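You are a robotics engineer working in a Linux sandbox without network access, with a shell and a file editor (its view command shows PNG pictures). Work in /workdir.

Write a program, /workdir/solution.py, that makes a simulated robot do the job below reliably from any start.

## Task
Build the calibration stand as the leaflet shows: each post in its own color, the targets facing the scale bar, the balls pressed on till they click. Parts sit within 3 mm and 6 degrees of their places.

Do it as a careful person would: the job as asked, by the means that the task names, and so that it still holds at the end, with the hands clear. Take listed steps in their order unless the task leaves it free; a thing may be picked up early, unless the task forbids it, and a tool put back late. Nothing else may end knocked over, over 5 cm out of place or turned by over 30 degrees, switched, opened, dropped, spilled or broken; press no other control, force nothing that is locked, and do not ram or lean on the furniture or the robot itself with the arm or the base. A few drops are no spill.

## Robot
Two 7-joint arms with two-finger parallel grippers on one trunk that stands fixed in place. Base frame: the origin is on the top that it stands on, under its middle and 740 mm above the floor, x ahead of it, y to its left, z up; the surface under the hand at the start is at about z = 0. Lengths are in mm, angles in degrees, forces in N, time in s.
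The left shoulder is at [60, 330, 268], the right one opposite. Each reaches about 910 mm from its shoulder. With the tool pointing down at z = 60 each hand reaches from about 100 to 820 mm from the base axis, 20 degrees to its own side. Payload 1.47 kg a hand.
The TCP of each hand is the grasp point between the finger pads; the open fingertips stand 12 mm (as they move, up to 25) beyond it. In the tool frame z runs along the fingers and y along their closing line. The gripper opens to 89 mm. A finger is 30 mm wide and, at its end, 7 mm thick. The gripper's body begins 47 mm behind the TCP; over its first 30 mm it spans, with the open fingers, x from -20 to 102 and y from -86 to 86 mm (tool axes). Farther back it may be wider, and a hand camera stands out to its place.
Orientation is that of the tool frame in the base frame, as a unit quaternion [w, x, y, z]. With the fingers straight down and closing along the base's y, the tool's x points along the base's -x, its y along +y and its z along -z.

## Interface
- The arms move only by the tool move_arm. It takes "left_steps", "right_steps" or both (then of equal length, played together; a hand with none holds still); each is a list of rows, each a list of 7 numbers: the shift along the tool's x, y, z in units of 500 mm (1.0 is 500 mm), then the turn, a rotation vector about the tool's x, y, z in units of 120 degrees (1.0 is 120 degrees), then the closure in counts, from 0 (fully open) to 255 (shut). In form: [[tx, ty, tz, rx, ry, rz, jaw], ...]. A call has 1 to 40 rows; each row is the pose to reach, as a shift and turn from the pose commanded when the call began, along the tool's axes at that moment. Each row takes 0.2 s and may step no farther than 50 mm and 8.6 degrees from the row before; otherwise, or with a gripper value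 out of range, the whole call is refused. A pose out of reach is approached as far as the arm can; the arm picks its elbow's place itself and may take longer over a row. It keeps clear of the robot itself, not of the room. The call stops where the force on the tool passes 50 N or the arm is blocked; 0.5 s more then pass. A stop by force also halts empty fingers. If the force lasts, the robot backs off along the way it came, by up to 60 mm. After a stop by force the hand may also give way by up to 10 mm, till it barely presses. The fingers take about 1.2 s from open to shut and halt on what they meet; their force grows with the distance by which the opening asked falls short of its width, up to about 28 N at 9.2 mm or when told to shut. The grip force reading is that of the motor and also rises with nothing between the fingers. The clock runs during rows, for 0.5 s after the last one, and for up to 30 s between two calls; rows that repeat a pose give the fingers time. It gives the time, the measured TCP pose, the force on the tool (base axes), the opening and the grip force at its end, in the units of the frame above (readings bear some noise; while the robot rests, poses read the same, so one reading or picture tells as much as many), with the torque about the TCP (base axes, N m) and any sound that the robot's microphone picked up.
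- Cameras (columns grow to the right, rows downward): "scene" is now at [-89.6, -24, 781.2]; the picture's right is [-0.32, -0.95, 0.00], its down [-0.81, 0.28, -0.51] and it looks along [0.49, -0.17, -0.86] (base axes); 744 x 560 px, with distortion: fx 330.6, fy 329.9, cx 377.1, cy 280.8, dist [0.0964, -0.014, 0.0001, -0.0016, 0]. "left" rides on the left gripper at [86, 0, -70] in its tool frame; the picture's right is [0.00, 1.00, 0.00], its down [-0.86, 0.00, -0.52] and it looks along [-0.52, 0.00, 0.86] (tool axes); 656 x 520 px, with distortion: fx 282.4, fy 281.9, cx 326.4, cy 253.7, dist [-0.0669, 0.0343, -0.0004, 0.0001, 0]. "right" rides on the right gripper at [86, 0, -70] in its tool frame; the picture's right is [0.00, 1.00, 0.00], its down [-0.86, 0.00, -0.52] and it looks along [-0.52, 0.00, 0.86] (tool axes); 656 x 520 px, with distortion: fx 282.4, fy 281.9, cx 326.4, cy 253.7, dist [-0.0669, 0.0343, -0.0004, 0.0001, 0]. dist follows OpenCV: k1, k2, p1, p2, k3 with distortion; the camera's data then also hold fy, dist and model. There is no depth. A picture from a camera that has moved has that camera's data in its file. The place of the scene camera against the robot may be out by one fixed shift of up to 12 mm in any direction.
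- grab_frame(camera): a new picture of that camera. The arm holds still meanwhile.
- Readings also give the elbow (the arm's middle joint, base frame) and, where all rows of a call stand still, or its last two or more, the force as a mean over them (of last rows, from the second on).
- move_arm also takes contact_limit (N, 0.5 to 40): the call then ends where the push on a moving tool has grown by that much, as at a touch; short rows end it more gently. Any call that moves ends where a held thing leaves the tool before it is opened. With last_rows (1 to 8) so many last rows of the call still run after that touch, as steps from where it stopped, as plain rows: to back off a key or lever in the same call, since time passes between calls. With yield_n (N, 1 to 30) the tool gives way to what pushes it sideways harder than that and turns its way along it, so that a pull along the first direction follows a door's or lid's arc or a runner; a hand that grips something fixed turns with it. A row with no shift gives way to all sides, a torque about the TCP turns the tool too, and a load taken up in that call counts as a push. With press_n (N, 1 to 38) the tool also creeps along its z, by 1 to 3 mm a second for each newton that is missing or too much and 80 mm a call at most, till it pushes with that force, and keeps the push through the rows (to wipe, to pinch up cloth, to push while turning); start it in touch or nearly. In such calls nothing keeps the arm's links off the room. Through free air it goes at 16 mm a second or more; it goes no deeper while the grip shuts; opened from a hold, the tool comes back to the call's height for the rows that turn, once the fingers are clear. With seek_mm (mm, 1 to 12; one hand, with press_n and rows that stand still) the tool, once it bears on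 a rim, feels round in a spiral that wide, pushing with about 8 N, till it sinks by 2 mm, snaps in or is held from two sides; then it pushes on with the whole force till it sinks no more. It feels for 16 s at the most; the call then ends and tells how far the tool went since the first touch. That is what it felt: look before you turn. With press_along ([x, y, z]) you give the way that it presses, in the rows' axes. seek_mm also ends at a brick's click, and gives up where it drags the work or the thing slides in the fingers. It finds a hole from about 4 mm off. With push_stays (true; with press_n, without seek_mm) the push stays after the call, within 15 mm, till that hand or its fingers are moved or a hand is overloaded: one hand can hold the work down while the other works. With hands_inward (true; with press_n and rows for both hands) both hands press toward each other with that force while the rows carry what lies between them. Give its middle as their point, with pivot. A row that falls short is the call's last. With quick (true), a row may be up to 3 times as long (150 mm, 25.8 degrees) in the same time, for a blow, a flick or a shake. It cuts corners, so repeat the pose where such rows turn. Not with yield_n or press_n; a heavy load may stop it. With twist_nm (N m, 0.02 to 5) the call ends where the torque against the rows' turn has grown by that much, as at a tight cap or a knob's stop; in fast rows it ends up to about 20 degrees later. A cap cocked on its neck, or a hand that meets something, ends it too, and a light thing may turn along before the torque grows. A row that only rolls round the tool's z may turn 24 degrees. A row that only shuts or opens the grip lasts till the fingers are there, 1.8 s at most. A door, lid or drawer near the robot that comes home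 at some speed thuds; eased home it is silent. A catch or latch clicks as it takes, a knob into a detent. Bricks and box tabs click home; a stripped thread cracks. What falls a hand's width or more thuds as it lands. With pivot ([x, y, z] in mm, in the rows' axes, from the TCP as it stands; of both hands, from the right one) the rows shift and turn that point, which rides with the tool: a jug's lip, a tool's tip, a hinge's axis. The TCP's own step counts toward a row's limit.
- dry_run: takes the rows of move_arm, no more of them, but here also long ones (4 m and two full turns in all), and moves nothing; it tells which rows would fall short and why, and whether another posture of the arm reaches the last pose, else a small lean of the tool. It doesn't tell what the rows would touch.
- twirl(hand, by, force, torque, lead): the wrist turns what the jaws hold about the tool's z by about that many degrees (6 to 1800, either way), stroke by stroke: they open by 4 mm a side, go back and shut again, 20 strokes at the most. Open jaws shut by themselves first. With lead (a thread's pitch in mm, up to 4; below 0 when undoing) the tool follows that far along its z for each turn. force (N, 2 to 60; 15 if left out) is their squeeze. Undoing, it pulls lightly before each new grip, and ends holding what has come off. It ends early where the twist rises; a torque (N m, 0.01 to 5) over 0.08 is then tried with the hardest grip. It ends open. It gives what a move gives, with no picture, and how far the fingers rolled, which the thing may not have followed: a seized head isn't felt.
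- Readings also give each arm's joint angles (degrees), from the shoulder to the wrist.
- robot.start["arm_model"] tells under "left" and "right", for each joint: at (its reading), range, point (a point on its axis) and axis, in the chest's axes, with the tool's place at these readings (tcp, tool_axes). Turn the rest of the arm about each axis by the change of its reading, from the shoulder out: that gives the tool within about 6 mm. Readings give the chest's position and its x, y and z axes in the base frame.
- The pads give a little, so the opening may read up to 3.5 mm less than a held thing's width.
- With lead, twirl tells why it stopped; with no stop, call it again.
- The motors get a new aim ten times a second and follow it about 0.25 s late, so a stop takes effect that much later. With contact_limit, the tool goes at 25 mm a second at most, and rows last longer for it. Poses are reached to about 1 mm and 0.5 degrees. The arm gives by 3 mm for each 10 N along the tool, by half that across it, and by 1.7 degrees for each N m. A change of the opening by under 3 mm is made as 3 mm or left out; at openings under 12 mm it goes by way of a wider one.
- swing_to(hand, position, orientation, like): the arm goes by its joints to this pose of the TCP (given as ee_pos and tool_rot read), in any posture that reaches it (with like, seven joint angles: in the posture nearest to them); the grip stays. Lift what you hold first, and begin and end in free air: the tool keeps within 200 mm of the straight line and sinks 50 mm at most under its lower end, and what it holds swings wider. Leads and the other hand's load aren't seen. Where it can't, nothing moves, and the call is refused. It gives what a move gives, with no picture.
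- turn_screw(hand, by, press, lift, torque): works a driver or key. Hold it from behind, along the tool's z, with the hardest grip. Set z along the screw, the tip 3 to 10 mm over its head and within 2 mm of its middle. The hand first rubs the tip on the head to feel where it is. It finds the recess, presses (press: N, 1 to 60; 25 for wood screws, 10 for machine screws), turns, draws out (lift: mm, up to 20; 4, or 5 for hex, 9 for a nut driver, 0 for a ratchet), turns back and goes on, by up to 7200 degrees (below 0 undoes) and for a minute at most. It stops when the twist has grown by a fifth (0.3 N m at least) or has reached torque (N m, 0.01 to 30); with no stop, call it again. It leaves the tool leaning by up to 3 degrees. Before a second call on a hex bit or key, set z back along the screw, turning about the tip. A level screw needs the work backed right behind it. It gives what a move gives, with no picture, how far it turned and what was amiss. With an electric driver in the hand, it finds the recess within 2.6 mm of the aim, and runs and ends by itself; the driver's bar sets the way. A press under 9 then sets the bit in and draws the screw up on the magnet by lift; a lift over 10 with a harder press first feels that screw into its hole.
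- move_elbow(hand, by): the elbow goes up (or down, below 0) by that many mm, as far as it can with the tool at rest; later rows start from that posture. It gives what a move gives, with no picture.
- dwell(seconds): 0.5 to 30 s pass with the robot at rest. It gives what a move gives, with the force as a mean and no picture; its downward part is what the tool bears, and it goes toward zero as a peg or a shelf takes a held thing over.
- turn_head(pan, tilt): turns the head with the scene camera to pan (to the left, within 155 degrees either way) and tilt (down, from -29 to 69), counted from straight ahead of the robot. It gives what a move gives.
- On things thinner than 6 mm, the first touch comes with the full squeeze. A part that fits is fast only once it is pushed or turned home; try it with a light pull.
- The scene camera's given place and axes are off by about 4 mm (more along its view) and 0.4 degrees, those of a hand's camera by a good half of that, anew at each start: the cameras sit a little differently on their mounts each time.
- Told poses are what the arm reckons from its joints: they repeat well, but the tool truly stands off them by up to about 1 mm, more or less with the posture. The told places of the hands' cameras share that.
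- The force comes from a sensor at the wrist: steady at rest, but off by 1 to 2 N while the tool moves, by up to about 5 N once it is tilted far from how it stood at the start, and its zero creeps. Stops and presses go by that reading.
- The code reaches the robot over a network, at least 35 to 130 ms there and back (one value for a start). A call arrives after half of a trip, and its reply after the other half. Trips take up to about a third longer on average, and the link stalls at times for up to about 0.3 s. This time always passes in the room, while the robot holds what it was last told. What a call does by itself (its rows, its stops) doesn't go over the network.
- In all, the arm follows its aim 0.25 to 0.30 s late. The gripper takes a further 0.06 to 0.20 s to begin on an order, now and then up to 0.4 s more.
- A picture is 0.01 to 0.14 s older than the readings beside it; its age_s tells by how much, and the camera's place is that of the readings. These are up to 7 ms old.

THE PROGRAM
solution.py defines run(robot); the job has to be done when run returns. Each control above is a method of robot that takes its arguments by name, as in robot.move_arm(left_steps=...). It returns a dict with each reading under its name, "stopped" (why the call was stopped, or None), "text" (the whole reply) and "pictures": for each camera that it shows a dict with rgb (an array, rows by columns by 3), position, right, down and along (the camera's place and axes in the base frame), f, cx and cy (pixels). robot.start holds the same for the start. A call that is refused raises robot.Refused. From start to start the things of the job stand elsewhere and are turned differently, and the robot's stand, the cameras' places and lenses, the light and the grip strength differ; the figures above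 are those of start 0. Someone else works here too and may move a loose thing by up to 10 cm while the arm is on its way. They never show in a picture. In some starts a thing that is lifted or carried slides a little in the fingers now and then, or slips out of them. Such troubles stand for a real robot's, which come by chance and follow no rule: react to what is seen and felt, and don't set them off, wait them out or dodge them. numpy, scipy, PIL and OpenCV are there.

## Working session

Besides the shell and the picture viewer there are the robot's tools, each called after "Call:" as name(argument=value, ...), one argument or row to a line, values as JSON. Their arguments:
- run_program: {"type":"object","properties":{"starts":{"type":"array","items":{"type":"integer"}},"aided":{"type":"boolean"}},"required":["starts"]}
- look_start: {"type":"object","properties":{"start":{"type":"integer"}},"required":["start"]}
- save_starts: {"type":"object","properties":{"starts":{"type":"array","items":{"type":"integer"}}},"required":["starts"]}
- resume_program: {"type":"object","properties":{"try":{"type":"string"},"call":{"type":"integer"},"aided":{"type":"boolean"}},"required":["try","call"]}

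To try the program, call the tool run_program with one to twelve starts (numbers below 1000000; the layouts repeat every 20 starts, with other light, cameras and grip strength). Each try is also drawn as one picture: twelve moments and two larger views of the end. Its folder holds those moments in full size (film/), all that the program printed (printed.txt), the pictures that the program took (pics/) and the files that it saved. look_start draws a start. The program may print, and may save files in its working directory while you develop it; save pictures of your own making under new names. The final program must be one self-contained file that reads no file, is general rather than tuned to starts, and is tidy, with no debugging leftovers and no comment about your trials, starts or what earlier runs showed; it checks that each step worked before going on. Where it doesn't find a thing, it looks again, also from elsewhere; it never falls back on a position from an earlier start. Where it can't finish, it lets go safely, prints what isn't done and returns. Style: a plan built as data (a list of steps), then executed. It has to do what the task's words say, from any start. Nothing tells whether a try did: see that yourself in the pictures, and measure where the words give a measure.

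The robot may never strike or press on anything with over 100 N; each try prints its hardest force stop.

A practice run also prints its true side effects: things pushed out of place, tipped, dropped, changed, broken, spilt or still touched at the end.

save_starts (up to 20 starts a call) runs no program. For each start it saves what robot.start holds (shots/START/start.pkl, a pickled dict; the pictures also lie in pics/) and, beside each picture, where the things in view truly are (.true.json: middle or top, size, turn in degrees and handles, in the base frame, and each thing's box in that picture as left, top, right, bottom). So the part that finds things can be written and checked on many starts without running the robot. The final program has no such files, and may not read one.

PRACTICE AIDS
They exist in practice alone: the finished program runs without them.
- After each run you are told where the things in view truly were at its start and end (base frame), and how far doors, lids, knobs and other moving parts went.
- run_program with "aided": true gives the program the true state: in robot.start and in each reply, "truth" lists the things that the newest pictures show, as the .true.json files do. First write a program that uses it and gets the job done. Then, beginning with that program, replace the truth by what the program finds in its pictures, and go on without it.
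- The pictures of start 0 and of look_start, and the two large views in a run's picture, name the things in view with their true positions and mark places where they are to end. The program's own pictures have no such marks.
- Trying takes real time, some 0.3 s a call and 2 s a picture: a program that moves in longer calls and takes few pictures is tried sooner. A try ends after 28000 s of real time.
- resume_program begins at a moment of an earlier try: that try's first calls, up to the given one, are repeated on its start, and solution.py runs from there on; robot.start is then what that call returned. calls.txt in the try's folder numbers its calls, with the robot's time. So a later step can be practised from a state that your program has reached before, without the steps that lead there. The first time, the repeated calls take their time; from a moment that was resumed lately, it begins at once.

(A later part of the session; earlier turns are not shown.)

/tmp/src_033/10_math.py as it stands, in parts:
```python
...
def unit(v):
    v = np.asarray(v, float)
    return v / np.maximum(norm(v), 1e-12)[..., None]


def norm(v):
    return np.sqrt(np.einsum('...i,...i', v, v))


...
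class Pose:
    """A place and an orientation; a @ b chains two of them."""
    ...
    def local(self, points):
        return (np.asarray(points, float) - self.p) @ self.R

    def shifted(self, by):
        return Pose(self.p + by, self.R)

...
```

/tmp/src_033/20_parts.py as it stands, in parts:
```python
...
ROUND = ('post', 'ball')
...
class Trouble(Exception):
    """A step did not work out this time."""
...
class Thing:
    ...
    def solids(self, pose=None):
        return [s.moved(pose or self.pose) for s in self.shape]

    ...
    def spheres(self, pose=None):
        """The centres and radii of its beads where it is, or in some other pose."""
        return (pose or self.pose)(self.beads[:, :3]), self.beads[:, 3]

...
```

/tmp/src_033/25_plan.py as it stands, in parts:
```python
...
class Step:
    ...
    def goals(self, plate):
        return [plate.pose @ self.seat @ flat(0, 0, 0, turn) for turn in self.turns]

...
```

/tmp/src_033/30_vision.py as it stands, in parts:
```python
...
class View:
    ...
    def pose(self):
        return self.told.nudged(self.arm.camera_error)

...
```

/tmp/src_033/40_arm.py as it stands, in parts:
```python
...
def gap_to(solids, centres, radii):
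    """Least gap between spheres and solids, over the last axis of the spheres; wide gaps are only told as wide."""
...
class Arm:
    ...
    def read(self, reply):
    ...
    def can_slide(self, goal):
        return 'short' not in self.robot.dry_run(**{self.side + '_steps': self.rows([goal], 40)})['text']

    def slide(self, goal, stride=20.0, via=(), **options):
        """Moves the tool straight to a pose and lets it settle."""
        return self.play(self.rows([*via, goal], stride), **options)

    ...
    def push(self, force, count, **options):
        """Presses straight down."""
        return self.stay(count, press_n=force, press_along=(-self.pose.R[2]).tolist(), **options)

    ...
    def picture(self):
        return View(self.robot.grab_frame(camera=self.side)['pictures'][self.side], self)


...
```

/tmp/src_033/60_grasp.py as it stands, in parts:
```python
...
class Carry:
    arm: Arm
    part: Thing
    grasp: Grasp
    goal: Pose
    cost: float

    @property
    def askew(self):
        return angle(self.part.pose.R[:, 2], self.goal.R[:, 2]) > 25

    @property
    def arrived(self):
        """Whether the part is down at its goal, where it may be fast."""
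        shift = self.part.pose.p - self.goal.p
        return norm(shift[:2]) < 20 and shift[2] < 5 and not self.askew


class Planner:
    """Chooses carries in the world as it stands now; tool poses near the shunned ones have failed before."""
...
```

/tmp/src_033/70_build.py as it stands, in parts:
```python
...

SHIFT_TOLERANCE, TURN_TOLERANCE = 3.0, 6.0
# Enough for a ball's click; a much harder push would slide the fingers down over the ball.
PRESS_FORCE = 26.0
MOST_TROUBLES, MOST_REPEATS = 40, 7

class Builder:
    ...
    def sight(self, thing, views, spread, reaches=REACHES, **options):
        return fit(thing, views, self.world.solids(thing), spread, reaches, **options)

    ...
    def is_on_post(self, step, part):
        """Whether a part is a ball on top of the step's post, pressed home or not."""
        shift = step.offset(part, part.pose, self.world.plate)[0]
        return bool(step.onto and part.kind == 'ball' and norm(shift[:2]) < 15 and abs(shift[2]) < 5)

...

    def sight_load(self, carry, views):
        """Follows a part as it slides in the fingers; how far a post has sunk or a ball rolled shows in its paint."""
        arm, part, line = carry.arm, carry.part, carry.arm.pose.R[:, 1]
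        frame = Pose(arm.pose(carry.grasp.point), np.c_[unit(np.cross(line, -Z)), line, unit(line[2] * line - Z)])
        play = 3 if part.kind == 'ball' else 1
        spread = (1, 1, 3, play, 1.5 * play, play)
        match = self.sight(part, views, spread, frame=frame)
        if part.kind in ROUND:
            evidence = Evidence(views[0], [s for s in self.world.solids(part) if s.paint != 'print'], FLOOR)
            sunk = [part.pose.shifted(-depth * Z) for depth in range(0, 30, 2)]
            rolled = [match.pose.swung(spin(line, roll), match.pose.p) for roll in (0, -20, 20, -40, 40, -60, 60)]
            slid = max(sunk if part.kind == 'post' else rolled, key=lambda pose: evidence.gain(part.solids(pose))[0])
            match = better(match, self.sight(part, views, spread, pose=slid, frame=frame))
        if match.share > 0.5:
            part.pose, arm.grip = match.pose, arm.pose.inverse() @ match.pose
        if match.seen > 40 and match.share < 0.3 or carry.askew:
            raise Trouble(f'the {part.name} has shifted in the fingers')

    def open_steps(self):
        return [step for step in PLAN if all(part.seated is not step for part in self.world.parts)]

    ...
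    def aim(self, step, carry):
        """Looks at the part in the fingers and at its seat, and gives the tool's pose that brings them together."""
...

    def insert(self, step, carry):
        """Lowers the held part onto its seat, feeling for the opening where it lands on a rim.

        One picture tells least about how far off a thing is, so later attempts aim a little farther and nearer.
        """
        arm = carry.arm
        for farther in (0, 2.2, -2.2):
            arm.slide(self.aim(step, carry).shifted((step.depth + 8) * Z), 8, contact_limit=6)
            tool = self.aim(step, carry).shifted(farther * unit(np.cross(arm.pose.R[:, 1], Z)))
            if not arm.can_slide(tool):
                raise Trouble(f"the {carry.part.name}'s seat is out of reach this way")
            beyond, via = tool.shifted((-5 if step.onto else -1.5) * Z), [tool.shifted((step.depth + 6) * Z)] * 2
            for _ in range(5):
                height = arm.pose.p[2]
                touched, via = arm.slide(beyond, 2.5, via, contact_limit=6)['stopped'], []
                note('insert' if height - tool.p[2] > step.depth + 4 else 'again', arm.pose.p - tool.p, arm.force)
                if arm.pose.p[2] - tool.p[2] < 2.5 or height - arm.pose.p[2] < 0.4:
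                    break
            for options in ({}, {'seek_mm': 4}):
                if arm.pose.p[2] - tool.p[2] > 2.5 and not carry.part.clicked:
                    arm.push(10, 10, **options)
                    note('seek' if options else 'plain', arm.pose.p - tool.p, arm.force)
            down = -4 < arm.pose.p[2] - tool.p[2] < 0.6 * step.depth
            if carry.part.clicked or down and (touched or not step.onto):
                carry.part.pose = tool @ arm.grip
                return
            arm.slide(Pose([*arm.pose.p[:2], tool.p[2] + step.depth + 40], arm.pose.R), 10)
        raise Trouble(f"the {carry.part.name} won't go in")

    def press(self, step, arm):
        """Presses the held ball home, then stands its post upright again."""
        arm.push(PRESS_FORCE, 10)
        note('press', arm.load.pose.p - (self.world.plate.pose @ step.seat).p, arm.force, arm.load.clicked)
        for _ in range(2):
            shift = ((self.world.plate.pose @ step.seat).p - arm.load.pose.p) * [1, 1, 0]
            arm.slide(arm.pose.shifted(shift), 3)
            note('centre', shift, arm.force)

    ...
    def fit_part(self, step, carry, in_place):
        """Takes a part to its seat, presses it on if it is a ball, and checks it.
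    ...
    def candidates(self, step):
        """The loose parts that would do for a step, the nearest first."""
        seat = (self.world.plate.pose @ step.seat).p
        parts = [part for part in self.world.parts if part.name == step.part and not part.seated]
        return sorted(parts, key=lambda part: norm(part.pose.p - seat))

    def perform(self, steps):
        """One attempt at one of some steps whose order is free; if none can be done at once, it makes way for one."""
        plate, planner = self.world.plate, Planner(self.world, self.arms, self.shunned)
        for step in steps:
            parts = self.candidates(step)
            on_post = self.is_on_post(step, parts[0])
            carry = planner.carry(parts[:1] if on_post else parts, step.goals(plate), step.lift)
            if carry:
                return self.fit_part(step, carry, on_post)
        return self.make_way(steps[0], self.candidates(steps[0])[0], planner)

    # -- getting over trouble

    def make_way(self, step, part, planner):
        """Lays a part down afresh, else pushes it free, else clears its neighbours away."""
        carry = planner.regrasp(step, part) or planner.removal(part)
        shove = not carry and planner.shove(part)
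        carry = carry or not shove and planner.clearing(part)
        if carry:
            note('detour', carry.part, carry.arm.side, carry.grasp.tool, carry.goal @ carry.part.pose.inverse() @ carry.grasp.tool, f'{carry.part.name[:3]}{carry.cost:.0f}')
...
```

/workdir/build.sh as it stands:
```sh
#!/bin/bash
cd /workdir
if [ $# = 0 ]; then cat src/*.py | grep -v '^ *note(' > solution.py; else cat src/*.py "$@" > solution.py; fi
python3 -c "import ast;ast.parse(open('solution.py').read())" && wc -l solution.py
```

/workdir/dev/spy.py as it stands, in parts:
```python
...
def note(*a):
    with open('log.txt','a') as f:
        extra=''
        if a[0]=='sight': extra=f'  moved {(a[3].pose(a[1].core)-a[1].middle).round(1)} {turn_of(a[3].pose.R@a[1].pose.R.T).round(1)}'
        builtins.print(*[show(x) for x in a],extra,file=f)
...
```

```bash
cd /workdir && python3 - <<'EOF'
import re
p='src/70_build.py'; s=open(p).read()

old=s[s.index("    def sight_load(self, carry, views):"):s.index("        if part.kind in ROUND:\n            evidence")]
new='''    def sight_load(self, carry, views):
        """Follows a part as it slides in the fingers; how far a post has sunk or a ball rolled shows in its paint."""
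        arm, part, frame, line = carry.arm, carry.part, carry.pinch, carry.arm.pose.R[:, 1]
        play = 3 if part.kind == 'ball' else 1
        spread = (1, 1, 3, play, 1.5 * play, play)
        match = self.sight(part, views, spread, frame=frame)
'''
s=s.replace(old,new)

old="    def open_steps(self):\n"
new='''    def is_astray(self, step, carry, tolerance):
        """Looks whether the held part's foot has come down beside its seat; a ball tells that by its click instead."""
        if step.onto:
            return False
        match = self.sight(carry.part, [carry.arm.picture()], (1, 1, 3, 1, 3, 1), frame=carry.pinch)
        note('astray?', (self.world.plate.pose @ step.seat).local(match.pose.p), tolerance)
        return norm((self.world.plate.pose @ step.seat).local(match.pose.p)[:2]) > tolerance

    def blockers(self, step):
        """The loose parts that lie in or over a step's seat."""
        seat = self.world.plate.pose @ step.seat
        centres, radii = self.candidates(step)[0].spheres(seat)
        way = centres + np.multiply.outer((0, 10, 20, 30), Z)[:, None]
        return [part for part in self.world.parts if not part.seated and gap_to(part.solids(), way, radii).min() < 1]

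    def open_steps(self):
'''
s=s.replace(old,new)

old=s[s.index("    def insert(self, step, carry):"):s.index("    def press(self, step, arm):")]
new='''    def lower(self, step, carry, tool, leeway):
        """Lowers the held part, feeling for the opening where it lands on a rim; tells whether it has gone in."""
        arm, part = carry.arm, carry.part
        beyond, via = tool.shifted((-5 if step.onto else -1.5) * Z), [tool.shifted((step.depth + 6) * Z)] * 2

        def is_held_up():
            return arm.pose.p[2] - tool.p[2] > 2.5 and not part.clicked

        for _ in range(5):
            height = arm.pose.p[2]
            touched, via = arm.slide(beyond, 2.5, via, contact_limit=6)['stopped'], []
            note('insert' if height - tool.p[2] > step.depth + 4 else 'again', arm.pose.p - tool.p, arm.force)
            if not is_held_up() or height - arm.pose.p[2] < 0.4:
                break
        if is_held_up():
            if self.is_astray(step, carry, leeway):
                return False
            for options in ({}, {'seek_mm': 4}):
                if is_held_up():
                    arm.push(10, 10, **options)
                    note('seek' if options else 'plain', arm.pose.p - tool.p, arm.force)
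            if self.is_astray(step, carry, BESIDE_SEAT):
                return False
        return part.clicked or -4 < arm.pose.p[2] - tool.p[2] < 0.6 * step.depth and (touched or not step.onto)

    def insert(self, step, carry):
        """Puts the held part into its seat.

        One picture tells least about how far off a thing is, so the last attempts aim a little farther and nearer.
        """
        arm = carry.arm
        for farther in (0, 0, 2.2, -2.2):
            arm.slide(self.aim(step, carry).shifted((step.depth + 8) * Z), 8, contact_limit=6)
            tool = self.aim(step, carry).shifted(farther * unit(np.cross(arm.pose.R[:, 1], Z)))
            if not arm.can_slide(tool):
                raise Trouble(f"the {carry.part.name}'s seat is out of reach this way")
            if self.lower(step, carry, tool, SHIFT_TOLERANCE + abs(farther)):
                carry.part.pose = tool @ arm.grip
                return
            arm.slide(Pose([*arm.pose.p[:2], tool.p[2] + step.depth + 40], arm.pose.R), 10)
        raise Trouble(f"the {carry.part.name} won't go in")

'''
s=s.replace(old,new)

old=s[s.index("    def perform(self, steps):"):s.index("    # -- getting over trouble")]
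new='''    def perform(self, steps):
        """One attempt at one of some steps whose order is free; if none can be done at once, it makes way for one."""
        plate, planner = self.world.plate, Planner(self.world, self.arms, self.shunned)
        for step in steps:
            parts, blockers = self.candidates(step), self.blockers(step)
            if [part.name for part in blockers] in ([], [step.part]):
                carry = planner.carry(blockers or parts, step.goals(plate), step.lift)
                if carry:
                    return self.fit_part(step, carry, self.is_on_post(step, carry.part))
        part = max(self.blockers(steps[0]) or self.candidates(steps[0])[:1], key=Thing.lowest)
        return self.make_way(next(step for step in self.open_steps() if step.part == part.name), part, planner)

'''
s=s.replace(old,new)
s=s.replace('''SHIFT_TOLERANCE, TURN_TOLERANCE = 3.0, 6.0
''','''SHIFT_TOLERANCE, TURN_TOLERANCE = 3.0, 6.0
# Half as far off as a target's tab is when it has slid down the outside of its slot.
BESIDE_SEAT = 5.2
''')
open(p,'w').write(s)

p='src/60_grasp.py'; s=open(p).read()
s=s.replace('''    @property
    def askew(self):
''','''    @property
    def pinch(self):
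        """The frame in which a held part slides: at the pads, with y along the closing line and z upward."""
        tool, line = self.arm.pose, self.arm.pose.R[:, 1]
        return Pose(tool(self.grasp.point), np.c_[unit(np.cross(line, -Z)), line, unit(line[2] * line - Z)])

    @property
    def askew(self):
''')
open(p,'w').write(s)
EOF
grep -n "def distance_to" -A8 src/10_math.py; git -C /workdir status 2>/dev/null | head -1; diff -r /tmp/src_033 src | head -150
```

```text
196:def distance_to(solids, points):
197-    return functools.reduce(np.minimum, (s.distance(points) for s in solids), np.full(np.shape(points)[:-1], 1e4))
198-
199-
200-def cast(solids, eye, rays):
201-    """Index and depth of the first solid along each ray; -1 where it meets the table."""
202-    depth = np.where(rays[:, 2] < -1e-3, -eye[2] / np.minimum(rays[:, 2], -1e-3), 1e5)
203-    index = np.full(len(rays), -1)
204-    for i, solid in enumerate(solids):
diff -r /tmp/src_033/60_grasp.py src/60_grasp.py
108a109,114
>     def pinch(self):
>         """The frame in which a held part slides: at the pads, with y along the closing line and z upward."""
>         tool, line = self.arm.pose, self.arm.pose.R[:, 1]
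>         return Pose(tool(self.grasp.point), np.c_[unit(np.cross(line, -Z)), line, unit(line[2] * line - Z)])
> 
>     @property
diff -r /tmp/src_033/70_build.py src/70_build.py
5a6,7
> # Half as far off as a target's tab is when it has slid down the outside of its slot.
> BESIDE_SEAT = 5.2
83,84c85
<         arm, part, line = carry.arm, carry.part, carry.arm.pose.R[:, 1]
<         frame = Pose(arm.pose(carry.grasp.point), np.c_[unit(np.cross(line, -Z)), line, unit(line[2] * line - Z)])
---
>         arm, part, frame, line = carry.arm, carry.part, carry.pinch, carry.arm.pose.R[:, 1]
98a100,114
>     def is_astray(self, step, carry, tolerance):
>         """Looks whether the held part's foot has come down beside its seat; a ball tells that by its click instead."""
>         if step.onto:
>             return False
>         match = self.sight(carry.part, [carry.arm.picture()], (1, 1, 3, 1, 3, 1), frame=carry.pinch)
>         note('astray?', (self.world.plate.pose @ step.seat).local(match.pose.p), tolerance)
>         return norm((self.world.plate.pose @ step.seat).local(match.pose.p)[:2]) > tolerance
> 
>     def blockers(self, step):
>         """The loose parts that lie in or over a step's seat."""
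>         seat = self.world.plate.pose @ step.seat
>         centres, radii = self.candidates(step)[0].spheres(seat)
>         way = centres + np.multiply.outer((0, 10, 20, 30), Z)[:, None]
>         return [part for part in self.world.parts if not part.seated and gap_to(part.solids(), way, radii).min() < 1]
> 
171a188,212
>     def lower(self, step, carry, tool, leeway):
>         """Lowers the held part, feeling for the opening where it lands on a rim; tells whether it has gone in."""
>         arm, part = carry.arm, carry.part
>         beyond, via = tool.shifted((-5 if step.onto else -1.5) * Z), [tool.shifted((step.depth + 6) * Z)] * 2
> 
>         def is_held_up():
>             return arm.pose.p[2] - tool.p[2] > 2.5 and not part.clicked
> 
>         for _ in range(5):
>             height = arm.pose.p[2]
>             touched, via = arm.slide(beyond, 2.5, via, contact_limit=6)['stopped'], []
>             note('insert' if height - tool.p[2] > step.depth + 4 else 'again', arm.pose.p - tool.p, arm.force)
>             if not is_held_up() or height - arm.pose.p[2] < 0.4:
>                 break
>         if is_held_up():
>             if self.is_astray(step, carry, leeway):
>                 return False
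>             for options in ({}, {'seek_mm': 4}):
>                 if is_held_up():
>                     arm.push(10, 10, **options)
>                     note('seek' if options else 'plain', arm.pose.p - tool.p, arm.force)
>             if self.is_astray(step, carry, BESIDE_SEAT):
>                 return False
>         return part.clicked or -4 < arm.pose.p[2] - tool.p[2] < 0.6 * step.depth and (touched or not step.onto)
> 
173c214
<         """Lowers the held part onto its seat, feeling for the opening where it lands on a rim.
---
>         """Puts the held part into its seat.
175c216
<         One picture tells least about how far off a thing is, so later attempts aim a little farther and nearer.
---
>         One picture tells least about how far off a thing is, so the last attempts aim a little farther and nearer.
178c219
<         for farther in (0, 2.2, -2.2):
---
>         for farther in (0, 0, 2.2, -2.2):
183,195c224
<             beyond, via = tool.shifted((-5 if step.onto else -1.5) * Z), [tool.shifted((step.depth + 6) * Z)] * 2
<             for _ in range(5):
<                 height = arm.pose.p[2]
<                 touched, via = arm.slide(beyond, 2.5, via, contact_limit=6)['stopped'], []
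<                 note('insert' if height - tool.p[2] > step.depth + 4 else 'again', arm.pose.p - tool.p, arm.force)
<                 if arm.pose.p[2] - tool.p[2] < 2.5 or height - arm.pose.p[2] < 0.4:
<                     break
<             for options in ({}, {'seek_mm': 4}):
<                 if arm.pose.p[2] - tool.p[2] > 2.5 and not carry.part.clicked:
<                     arm.push(10, 10, **options)
<                     note('seek' if options else 'plain', arm.pose.p - tool.p, arm.force)
<             down = -4 < arm.pose.p[2] - tool.p[2] < 0.6 * step.depth
<             if carry.part.clicked or down and (touched or not step.onto):
---
>             if self.lower(step, carry, tool, SHIFT_TOLERANCE + abs(farther)):
264,269c293,299
<             parts = self.candidates(step)
<             on_post = self.is_on_post(step, parts[0])
<             carry = planner.carry(parts[:1] if on_post else parts, step.goals(plate), step.lift)
<             if carry:
<                 return self.fit_part(step, carry, on_post)
<         return self.make_way(steps[0], self.candidates(steps[0])[0], planner)
---
>             parts, blockers = self.candidates(step), self.blockers(step)
>             if [part.name for part in blockers] in ([], [step.part]):
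>                 carry = planner.carry(blockers or parts, step.goals(plate), step.lift)
>                 if carry:
>                     return self.fit_part(step, carry, self.is_on_post(step, carry.part))
>         part = max(self.blockers(steps[0]) or self.candidates(steps[0])[:1], key=Thing.lowest)
>         return self.make_way(next(step for step in self.open_steps() if step.part == part.name), part, planner)
```

```bash
cd /workdir && ./build.sh dev/spy.py && awk 'length>120' src/*.py | grep -v note; cat dev/brief.sh dev/lg.sh
```

```text
2295 solution.py
#!/bin/bash
# brief.sh run from to
grep "^carry\|^detour\|^shove\|^TROUBLE\|^found\|^sight\|^sunk\|STOP\|^insert\|^seek\|^plain\|thud\|^again" /workdir/runs/$1/log.txt | sed -n "/$2/,/$3/p" | sed 's/the force on the tool changed by as much as was asked/touch/; s/  */ /g; s/ moved.*//; s/{.*}//; s/z\[[-0. ]* 1\. *\] //' | cut -c1-${4:-150}
#!/bin/bash
# lg.sh run pattern before after
grep -v "^truth0\|^\[{\|^{" /workdir/runs/$1/log.txt | grep -v dwell | grep -B${3:-10} -A${4:-3} -- "$2" | cut -c1-${5:-210}
```

Call:
run_program(
  starts=[154,145,129,127],
)

```text
start 154: the program ran to its end; ended at 833 s after 487 calls; force stops 0; side effects: none; picture: runs/037_start154/film.png
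truly, at the start (base frame, mm): blue post middle [380.0, 315.0, 64.0], turned -90.0 degrees; red post middle [380.0, 255.0, 49.0], turned -90.0 degrees; yellow post middle [380.0, 195.0, 79.0], turned -90.0 degrees; checkered target middle [310.0, 295.0, 43.0], turned -90.0 degrees; checkered target middle [310.0, 215.0, 43.0], turned -90.0 degrees; scale bar middle [321.0, -244.0, 6.0], turned -75.0 degrees; white ball middle [189.0, -301.0, 24.0], turned 29.0 degrees; white ball middle [293.0, -393.0, 24.0], turned 49.0 degrees; white ball middle [532.0, -303.0, 24.0], turned 59.0 degrees; calibration plate middle [325.0, 0.0, 20.0], turned -90.0 degrees; leaflet middle [614.0, 26.0, 133.0], turned -106.0 degrees
truly, at the end (base frame, mm): blue post middle [360.0, -85.0, 73.0], turned -108.0 degrees; red post middle [360.0, 85.0, 58.0], turned -47.0 degrees; yellow post middle [365.0, 0.0, 88.0], turned -165.0 degrees; checkered target middle [317.0, -48.0, 52.0], turned -90.0 degrees; checkered target middle [317.0, 48.0, 52.0], turned -91.0 degrees; scale bar middle [277.0, 0.0, 24.0], turned -90.0 degrees; white ball middle [365.0, 0.0, 172.0], turned 74.0 degrees; white ball middle [360.0, -85.0, 142.0], turned 116.0 degrees; white ball middle [360.0, 85.0, 112.0], turned 93.0 degrees
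Going back over it: the target won't go in.
Going back over it: the target doesn't seem to sit right.
The stand is built and checked.

start 145: the program ran to its end; ended at 650 s after 353 calls; force stops 0; side effects: none; picture: runs/037_start145/film.png
truly, at the start (base frame, mm): blue post middle [380.0, 265.0, 64.0], turned -90.0 degrees; red post middle [380.0, 205.0, 49.0], turned -90.0 degrees; yellow post middle [380.0, 145.0, 79.0], turned -90.0 degrees; checkered target middle [310.0, 245.0, 43.0], turned -90.0 degrees; checkered target middle [310.0, 165.0, 43.0], turned -90.0 degrees; scale bar middle [110.0, -151.0, 6.0], turned -163.0 degrees; white ball middle [244.0, -272.0, 24.0], turned -113.0 degrees; white ball middle [470.0, -28.0, 24.0], turned 125.0 degrees; white ball middle [316.0, -224.0, 24.0], turned -170.0 degrees; calibration plate middle [325.0, -50.0, 20.0], turned -90.0 degrees; leaflet middle [655.0, 42.0, 133.0], turned -78.0 degrees
truly, at the end (base frame, mm): blue post middle [360.0, -135.0, 73.0], turned -145.0 degrees; red post middle [360.0, 35.0, 58.0], turned 15.0 degrees; yellow post middle [365.0, -50.0, 88.0], turned 11.0 degrees; checkered target middle [317.0, -2.0, 52.0], turned -90.0 degrees; checkered target middle [317.0, -98.0, 52.0], turned -91.0 degrees; scale bar middle [277.0, -50.0, 24.0], turned -90.0 degrees; white ball middle [365.0, -50.0, 172.0], turned -109.0 degrees; white ball middle [360.0, 35.0, 112.0], turned -129.0 degrees; white ball middle [360.0, -135.0, 142.0], turned -151.0 degrees
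Going back over it: the scale bar slipped out of the fingers.
The stand is built and checked.

start 129: the program ran to its end; ended at 786 s after 412 calls; force stops 0; side effects: none; picture: runs/037_start129/film.png
truly, at the start (base frame, mm): blue post middle [280.0, 365.0, 64.0], turned -90.0 degrees; red post middle [280.0, 305.0, 49.0], turned -90.0 degrees; yellow post middle [280.0, 245.0, 79.0], turned -90.0 degrees; checkered target middle [210.0, 345.0, 43.0], turned -90.0 degrees; checkered target middle [210.0, 265.0, 43.0], turned -90.0 degrees; scale bar middle [94.0, -158.0, 6.0], turned -80.0 degrees; white ball middle [411.0, -301.0, 24.0], turned 178.0 degrees; white ball middle [186.0, -109.0, 24.0], turned -58.0 degrees; white ball middle [358.0, -58.0, 24.0], turned -168.0 degrees; leaflet middle [564.0, -21.0, 133.0], turned -92.0 degrees; calibration plate middle [225.0, 50.0, 20.0], turned -90.0 degrees; camera lens middle [590.0, 630.0, 40.0], turned -90.0 degrees
truly, at the end (base frame, mm): blue post middle [260.0, -34.0, 73.0], turned -8.0 degrees; red post middle [257.0, 136.0, 58.0], turned -86.0 degrees; yellow post middle [263.0, 51.0, 88.0], turned 10.0 degrees; checkered target middle [216.0, 2.0, 52.0], turned -88.0 degrees; checkered target middle [215.0, 99.0, 52.0], turned -89.0 degrees; scale bar middle [176.0, 49.0, 24.0], turned 91.0 degrees; white ball middle [263.0, 51.0, 172.0], turned -88.0 degrees; white ball middle [260.0, -34.0, 142.0], turned -139.0 degrees; white ball middle [257.0, 136.0, 112.0], turned 163.0 degrees
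Going back over it: the yellow post slipped out of the fingers.
Going back over it: the blue post slipped out of the fingers.
Going back over it: the ball is not where it was.
The stand is built and checked.

start 127: the program ran to its end; ended at 600 s after 349 calls; force stops 0; side effects: none; picture: runs/037_start127/film.png
truly, at the start (base frame, mm): blue post middle [380.0, 415.0, 64.0], turned -90.0 degrees; red post middle [380.0, 355.0, 49.0], turned -90.0 degrees; yellow post middle [380.0, 295.0, 79.0], turned -90.0 degrees; checkered target middle [310.0, 395.0, 43.0], turned -90.0 degrees; checkered target middle [310.0, 315.0, 43.0], turned -90.0 degrees; scale bar middle [252.0, -196.0, 6.0], turned 42.0 degrees; white ball middle [477.0, -91.0, 24.0], turned -162.0 degrees; white ball middle [475.0, -247.0, 24.0], turned 76.0 degrees; white ball middle [347.0, -315.0, 24.0], turned 134.0 degrees; calibration plate middle [325.0, 100.0, 20.0], turned -90.0 degrees; leaflet middle [648.0, 150.0, 133.0], turned -85.0 degrees
truly, at the end (base frame, mm): blue post middle [360.0, 15.0, 73.0], turned -135.0 degrees; red post middle [360.0, 185.0, 58.0], turned 170.0 degrees; yellow post middle [365.0, 100.0, 88.0], turned -51.0 degrees; checkered target middle [317.0, 148.0, 52.0], turned -91.0 degrees; checkered target middle [317.0, 52.0, 52.0], turned -90.0 degrees; scale bar middle [277.0, 100.0, 24.0], turned 90.0 degrees; white ball middle [360.0, 185.0, 112.0], turned 142.0 degrees; white ball middle [360.0, 15.0, 142.0], turned 68.0 degrees; white ball middle [365.0, 100.0, 172.0], turned 146.0 degrees
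The stand is built and checked.
```

```bash
cd /workdir && grep -h "astray" runs/037_*/log.txt; grep -v dwell runs/037_start154/log.txt | sed -n '/^carry target/,/^carry .* post/p' | grep -v "swing\|candidate" | sed 's/the force on the tool changed by as much as was asked/touch/; s/  */ /g' | cut -c1-200 | head -150
```

```text
astray? [-1.18 -0.43 17.12] 3.0 
astray? [-1.27 -0.09 -0.55] 5.2 
astray? [ 1.63 -0.22 18.87] 3.0 
astray? [-2.9   0.84 -0.75] 5.2 
astray? [ 1.67 -0.56 17.44] 3.0 
astray? [ 6.61 -3.84  3.76] 5.2 
astray? [ 1.82  0.21 17.02] 3.0 
astray? [ 7.83 -4.5   3.46] 5.2 
astray? [ 2.35  0.12 17.11] 5.2 
astray? [ 6.61 -1.14  2.57] 5.2 
astray? [ 0.38 -0.96 16.57] 5.2 
astray? [-5.28 -0.03  4.62] 5.2 
astray? [ 3.83  0.89 11.33] 3.0 
carry target in the right slot, facing the bar left [310.4 214.8 68.6] z[ 0. -0. -1.] yaw-179.9 [316.8 -47.4 79.1] z[ 0.01 -0. -1. ] yaw180.0 1.1 
 [117] t261 move_ l [100.0, 699.8, 399.9] F [-0.4, -0.5, -0.6] op 64.8 
 [124] picture left 
sight target #124 [309.9 214.4 8. ] z[0. 0. 1.] yaw0.2 seen 322 share 0.95 moved [-0.2 -0.2 0.2] [ 0.1 -0. 0.1]
 [126] t276 move_ l {'contact_limit': 12} [309.9, 215.1, 114.2] F [-0.1, -0.6, -0.3] op 64.8 
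 [127] t279 move_ l {'contact_limit': 8} [311.0, 214.8, 69.0] F [-0.4, -0.6, -0.7] op 64.8 
 [128] t280 move_ l [311.0, 214.8, 69.2] F [-0.4, -0.5, -0.3] op 49.9 
 [129] picture left 
sight target #129 [310.1 214.7 8.1] z[ 0. -0. 1.] yaw0.6 seen 402 share 0.93 moved [0.1 0.1 0.1] [ 0.3 -0.2 0.4]
 [130] t283 move_ l [310.4, 214.7, 133.9] F [-0.1, -0.5, -0.6] op 49.9 
 [136] picture left 
sight plate #136 [325.5 -0.1 0.3] z[-0. 0. 1.] yaw0.2 seen 450 share 0.93 moved [ 0.6 -0.5 0.1] [-0. -0. 0.2]
sight target #136 [313. -47.2 80. ] z[ 0.08 -0. 1. ] yaw0.8 seen 447 share 0.56 moved [-0.3 -0.1 -2.5] [0.3 4.8 0.8]
 [137] t292 move_ l {'contact_limit': 6} [317.0, -47.2, 104.0] F [-0.3, -0.7, -0.9] op 49.9 
 [138] picture left 
sight plate #138 [325.5 -0.5 -0.1] z[-0. 0. 1.] yaw0.2 seen 444 share 0.97 moved [-0. -0.5 -0.3] [-0. -0. -0.]
sight target #138 [315. -47.8 39.1] z[0.05 0. 1. ] yaw1.2 seen 449 share 0.56 moved [-0.5 0.1 -1.3] [0.6 2.3 0.8]
 [140] t294 move_ l {'contact_limit': 6} [317.7, -48.7, 102.7] F [-0.4, -0.5, 0.0] op 49.9 STOP: row 5 : touch 
insert [ 0.96 -0.93 19.75] [-0.4 -0.5 0. ] 
 [141] t295 move_ l {'contact_limit': 6} [317.0, -48.4, 102.8] F [-0.5, -0.4, 0.1] op 49.9 STOP: row 3 : touch 
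insert [ 0.26 -0.63 19.85] [-0.5 -0.4 0.1] 
 [142] picture left 
sight target #142 [319.3 -49. 35.5] z[-0.02 0. 1. ] yaw-0.1 seen 451 share 0.71 moved [ 0.7 -0.1 -2.4] [-0.3 -0.9 -0.3]
astray? [ 1.67 -0.56 17.44] 3.0 
 [143] t298 move_ l {'press_n': 10} [317.7, -49.7, 102.7] F [-0.8, 0.6, 9.3] op 49.9 
plain [ 0.96 -1.93 19.75] [-0.8 0.6 9.3] 
 [144] t300 move_ l {'press_n': 10, 'seek_mm': 4} [319.6, -48.8, 89.0] F [-0.4, -0.2, 0.9] op 49.9 STOP: row 10 : it sank and bears again, or is held from two sides the left tool went since the first 
seek [ 2.86 -1.03 6.05] [-0.4 -0.2 0.9] 
 [145] picture left 
sight target #145 [324.3 -52.3 21.8] z[-0.05 0.04 1. ] yaw0.2 seen 407 share 0.67 moved [ 0.8 -0.2 -2.5] [-0.2 -0.6 -0.1]
astray? [ 6.61 -3.84 3.76] 5.2 
 [146] t303 move_ l [320.2, -49.1, 136.7] F [-0.2, -0.8, -1.2] op 49.9 
 [147] picture left 
sight plate #147 [325.1 -0.2 -0.1] z[-0. 0. 1.] yaw0.1 seen 512 share 0.95 moved [-0.4 0.3 -0. ] [ 0. 0. -0.1]
sight target #147 [323.7 -52.6 70.9] z[-0.03 0.05 1. ] yaw1.5 seen 449 share 0.51 moved [ 0.4 -0.1 -1.1] [-0.5 0.5 1.1]
 [148] t305 move_ l {'contact_limit': 6} [315.4, -47.7, 106.2] F [-0.3, -0.6, -0.9] op 49.9 
 [149] picture left 
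sight plate #149 [325.7 -0.2 -0. ] z[-0. 0. 1.] yaw0.2 seen 449 share 0.95 moved [ 0.6 -0.1 0. ] [-0. 0. 0.1]
sight target #149 [317.3 -48.3 38.5] z[ 0. -0. 1.] yaw-0.5 seen 451 share 0.66 moved [ 0.4 -0.1 -1.7] [ 0.4 0. -0.8]
 [151] t307 move_ l {'contact_limit': 6} [316.5, -47.0, 102.7] F [-0.6, -0.6, 0.2] op 49.9 STOP: row 6 : touch 
insert [ 0.53 0.36 16.92] [-0.6 -0.6 0.2] 
 [152] t308 move_ l {'contact_limit': 6} [316.5, -47.2, 102.7] F [-0.4, -0.7, 0.3] op 49.9 STOP: row 3 : touch 
again [ 0.53 0.16 16.92] [-0.4 -0.7 0.3] 
 [153] picture left 
sight target #153 [319.7 -48. 35.1] z[-0.02 0. 1. ] yaw-0.4 seen 448 share 0.68 moved [ 0.4 -0.1 0.1] [-0.2 -1.2 -0.5]
astray? [ 1.82 0.21 17.02] 3.0 
 [154] t311 move_ l {'press_n': 10} [316.7, -48.6, 102.4] F [-0.6, 0.6, 10.0] op 49.9 
plain [ 0.73 -1.24 16.62] [-0.6 0.6 10. ] 
 [155] t314 move_ l {'press_n': 10, 'seek_mm': 4} [318.9, -48.2, 88.8] F [-0.4, -0.8, 0.6] op 49.9 STOP: row 10 : it sank and bears again, or is held from two sides the left tool went since the first 
seek [ 2.93 -0.84 3.02] [-0.4 -0.8 0.6] 
 [156] picture left 
sight target #156 [325.7 -52.7 21.6] z[-0.07 0.06 1. ] yaw0.1 seen 408 share 0.69 moved [ 0.6 -0.1 0.1] [-0.2 -1.7 -0.3]
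astray? [ 7.83 -4.5 3.46] 5.2 
 [157] t316 move_ l [318.9, -48.3, 139.4] F [0.0, -0.7, -1.4] op 49.9 
 [158] picture left 
sight plate #158 [325.4 -0.7 -0. ] z[-0. 0. 1.] yaw0.1 seen 499 share 0.96 moved [-0.3 -0.4 0. ] [-0. 0. -0.1]
sight target #158 [325.7 -52.9 71.9] z[-0.07 0.06 1. ] yaw0.2 seen 455 share 0.59 moved [ 1. -0.1 -0.2] [-0.4 -1.2 -0.3]
 [159] t319 move_ l {'contact_limit': 6} [315.3, -47.9, 108.1] F [-0.5, -0.5, -1.0] op 49.9 
 [160] picture left 
sight plate #160 [325.6 -0.5 -0.1] z[-0. 0. 1.] yaw0.2 seen 450 share 0.97 moved [ 0.2 0.2 -0.1] [-0. -0. 0.1]
sight target #160 [317.9 -48.7 40.1] z[-0. 0. 1.] yaw-0.2 seen 437 share 0.62 moved [-0. -0. -0.] [ 0. -0.1 -0.3]
 [162] t321 move_ l {'contact_limit': 6} [318.2, -47.5, 103.0] F [-0.6, -0.5, 0.4] op 49.9 STOP: row 8 : touch 
insert [ 0.57 0.27 16.93] [-0.6 -0.5 0.4] 
 [163] t322 move_ l {'contact_limit': 6} [318.0, -47.7, 103.0] F [-0.7, -0.3, 0.3] op 49.9 STOP: row 3 : touch 
again [ 0.37 0.07 16.93] [-0.7 -0.3 0.3] 
 [164] picture left 
sight target #164 [320.1 -48.3 35.2] z[-0. 0. 1.] yaw0.3 seen 446 share 0.70 moved [-0.2 0. 0.2] [ 0. -0.2 -0. ]
astray? [ 2.35 0.12 17.11] 5.2 
 [165] t325 move_ l {'press_n': 10} [321.2, -49.0, 88.4] F [2.5, 0.8, 8.6] op 49.9 
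plain [ 3.57 -1.23 2.33] [2.5 0.8 8.6] 
 [166] picture left 
sight target #166 [324.3 -49.6 20.6] z[-0.02 0. 1. ] yaw0.6 seen 404 share 0.66 moved [-0.2 0. 0.2] [ 0. -0.5 -0.1]
astray? [ 6.61 -1.14 2.57] 5.2 
 [167] t327 move_ l [317.6, -47.6, 134.0] F [-0.3, -0.8, -1.5] op 49.9 
 [168] picture left 
sight plate #168 [325.2 -0.5 -0.1] z[-0. 0. 1.] yaw0.1 seen 468 share 0.97 moved [-0.3 -0. -0. ] [-0. 0. -0.1]
sight target #168 [320. -48.3 65.8] z[0. 0. 1.] yaw0.1 seen 453 share 0.62 moved [ 0.3 -0. -0.2] [-0. -0.2 -0.2]
 [169] t330 move_ l {'contact_limit': 6} [315.3, -47.8, 108.2] F [-0.2, -0.9, -1.2] op 49.9 
 [170] picture left 
sight plate #170 [325.5 -0.2 -0. ] z[-0. 0. 1.] yaw0.2 seen 448 share 0.96 moved [0.3 0.3 0.1] [-0. -0. 0.1]
sight target #170 [316.4 -48.4 39.8] z[ 0.03 -0. 1. ] yaw-0.0 seen 435 share 0.62 moved [-0.2 0. -0.3] [ 0.1 1.5 -0.1]
 [172] t332 move_ l {'contact_limit': 6} [312.8, -47.7, 102.5] F [-0.2, -0.7, -0.3] op 49.9 STOP: row 7 : touch 
insert [ 0.27 -0.39 15.94] [-0.2 -0.7 -0.3] 
 [173] t333 move_ l {'contact_limit': 6} [312.7, -47.6, 102.5] F [-0.2, -0.4, 0.0] op 49.9 STOP: row 3 : touch 
again [ 0.17 -0.29 15.94] [-0.2 -0.4 0. ] 
 [174] picture left 
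sight target #174 [318. -49.1 34.7] z[-0.05 0.01 1. ] yaw-0.4 seen 455 share 0.69 moved [ 0.3 -0. 0.6] [-0.2 -2.5 -0.5]
astray? [ 0.38 -0.96 16.57] 5.2 
 [175] t336 move_ l {'press_n': 10} [313.0, -49.0, 102.2] F [-2.8, 1.7, 11.1] op 49.9 
plain [ 0.47 -1.69 15.64] [-2.8 1.7 11.1] 
 [176] t342 move_ l {'press_n': 10, 'seek_mm': 4} [308.8, -43.0, 90.5] F [0.7, -0.8, -0.9] op 49.9 STOP: row 10 : it sank and bears again, or is held from two sides the left tool went since the first 
seek [-3.73 4.31 3.94] [ 0.7 -0.8 -0.9] 
 [177] picture left 
sight target #177 [312.3 -48.2 22.8] z[-0.02 0.07 1. ] yaw1.2 seen 453 share 0.59 moved [-0.3 0. 0.5] [-0. -0.5 0.2]
astray? [-5.28 -0.03 4.62] 5.2 
 [178] t345 move_ l [308.2, -42.7, 140.8] F [-0.1, -0.6, -1.5] op 49.9 
TROUBLE the target won't go in 
 [179] t347 move_ l {'contact_limit': 15} [308.9, -43.1, 170.8] F [0.0, -0.8, -1.5] op 49.9 
 [187] t360 move_ l {'contact_limit': 5} [537.0, 399.0, 70.8] F [0.1, -0.7, -0.6] op 49.9 STOP: row 18 : touch 
 [188] t362 move_ l [536.9, 399.9, 70.7] F [0.0, -0.8, -0.9] op 64.8 
 [189] t364 move_ l [536.9, 399.9, 135.8] F [-0.1, -0.5, -1.5] op 64.8 
 [190] picture left 
sight target #190 [539.2 399. -0. ] z[-0. -0. 1.] yaw29.0 seen 340 share 0.14 moved [-0.5 -1. -0. ] [ 0. -0. -1.]
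 [193] t369 move_ l [470.6, 361.1, 213.8] F [-0.1, -0.7, -1.1] op 88.8 
 [194] picture left 
 [197] picture left 
leads target [194, 197] (array([513., 385., 2.]), 1196) (array([522., 394., 3.]), 969) (array([519., 388., 3.]), 873) (array([513., 384., 5.]), 842) (array([510., 387., 5.]), 736) (array([523., 390., 
 [200] picture left 
find 11 target [194, 200] [513.14 384.57 2.31] 40 
found target [549.9 404.9 3. ] z[-0.88 -0.48 0. ] yaw113.2 seen 232 share 0.99 
carry target in the right slot, facing the bar left [310.1 294.6 69.6] z[-0. -0. -1.] yaw180.0 [317.6 -48. 78.9] z[ 0. -0. -1.] yaw-179.8 1.8 
 [201] t380 move_ l [522.1, 367.4, 116.0] F [0.1, -0.9, -0.9] op 64.8 
 [205] picture left 
sight target #205 [309.6 294.7 8.9] z[-0. -0. 1.] yaw0.2 seen 324 share 0.98 moved [-0.5 0.1 -0. ] [ 0.1 -0.1 0.2]
 [207] t387 move_ l {'contact_limit': 12} [309.4, 295.3, 115.2] F [-0.3, -0.8, -0.9] op 64.8 
 [208] t390 move_ l {'contact_limit': 8} [309.4, 294.8, 69.5] F [-0.2, -1.1, -0.8] op 64.8 
 [209] t392 move_ l [310.3, 294.6, 69.9] F [-0.4, -0.9, -0.7] op 49.9 
 [210] picture left 
sight target #210 [310.9 294.7 8.6] z[-0. -0.01 1. ] yaw0.6 seen 403 share 0.91 moved [ 1.2 -0.1 -0.2] [ 0.3 -0.1 0.4]
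 [211] t395 move_ l [309.5, 294.9, 134.7] F [0.0, -1.1, -1.5] op 49.9 
 [221] picture left 
sight plate #221 [325.1 -0.1 0.1] z[-0. 0. 1.] yaw0.2 seen 435 share 0.97 moved [-0.4 0.1 0.1] [0. 0. 0.]
sight target #221 [317.7 -48. 81.6] z[-0. -0. 1.] yaw0.5 seen 444 share 0.89 moved [ 0.3 -0. -0.2] [ 0.1 -0.2 0.1]
 [222] t407 move_ l {'contact_limit': 6} [317.5, -47.5, 102.0] F [-0.2, -1.0, -1.1] op 49.9 
 [223] picture left 
sight plate #223 [325.6 -0.4 0.1] z[-0. 0. 1.] yaw0.2 seen 400 share 0.95 moved [ 0.5 -0.2 -0. ] [-0. 0. 0.]
sight target #223 [317.1 -48.2 40.4] z[0.02 0.01 1. ] yaw-0.2 seen 450 share 0.92 moved [-0.2 -0. -0.1] [-0. 1.3 -0.1]
 [225] t410 move_ l {'contact_limit': 6} [316.0, -47.8, 78.9] F [0.0, -0.8, 0.1] op 49.9 
insert [-0.91 0.07 -1. ] [ 0. -0.8 0.1] 
 [226] t412 move_ l [316.0, -47.8, 78.8] F [0.0, -1.0, -0.5] op 64.8 
 [227] t414 move_ l [315.7, -48.0, 143.4] F [-0.4, -1.0, -1.3] op 64.8 
 [228] picture left 
sight plate #228 [325. -0.4 0.2] z[0. 0. 1.] yaw0.0 seen 483 share 0.97 moved [-0.6 -0.1 0.1] [ 0. 0. -0.2]
sight target #228 [316.9 -48.8 18. ] z[-0. -0. 1.] yaw-0.0 seen 314 share 0.99 moved [-1. -0.6 -0.3] [ 0.2 -0.2 -0.2]
carry target in the left slot, facing the bar left [514.3 385.4 29.3] z[ 0.5 0.27 -0.82] yaw-151.1 [343.3 47.8 58.6] z[-0.82 -0. -0.57] yaw179.8 18.5 
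 [232] picture left 
sight target #232 [550.1 405. 3. ] z[-0.88 -0.48 0. ] yaw99.8 seen 192 share 0.80 moved [0.1 0.3 0.1] [-0. 0. -0.2]
 [234] t423 move_ l {'contact_limit': 12} [514.5, 385.3, 74.7] F [0.3, -1.0, -0.9] op 64.8 
 [235] t426 move_ l {'contact_limit': 8} [514.5, 384.9, 29.4] F [0.4, -0.9, -0.9] op 64.8 
 [236] t428 move_ l [514.4, 385.0, 29.5] F [0.5, -0.8, -1.0] op 49.9 
 [237] picture left 
sight target #237 [550.1 404.1 2.4] z[-0.88 -0.48 -0.01] yaw-171.7 seen 160 share 0.98 moved [-0.1 -0.9 -0.9] [ 0.3 -0.5 0. ]
 [238] t431 move_ l [514.6, 385.1, 94.5] F [-0.1, -1.0, -1.4] op 49.9 
 [247] picture left 
sight plate #247 [325.3 0.2 0.1] z[0. 0. 1.] yaw-0.1 seen 348 share 0.91 moved [ 0.2 0.6 -0.1] [ 0. -0. -0.1]
sight target #247 [320.4 46.6 80.7] z[-0.05 0.01 1. ] yaw0.0 seen 190 share 0.57 moved [ 1.3 -0.3 -1.6] [-0.4 -2.8 0.1]
 [248] t443 move_ l {'contact_limit': 6} [342.9, 48.8, 80.7] F [-0.7, -0.9, 0.0] op 49.9 
 [249] picture left 
sight plate #249 [324.9 -0.1 0.1] z[0. 0. 1.] yaw0.2 seen 446 share 0.91 moved [-0.4 -0.3 0. ] [0. 0. 0.3]
sight target #249 [318.9 47.4 39.2] z[-0.04 0.02 1. ] yaw0.7 seen 160 share 0.61 moved [ 0.4 -0. -0.8] [-1. -1.8 0.6]
```

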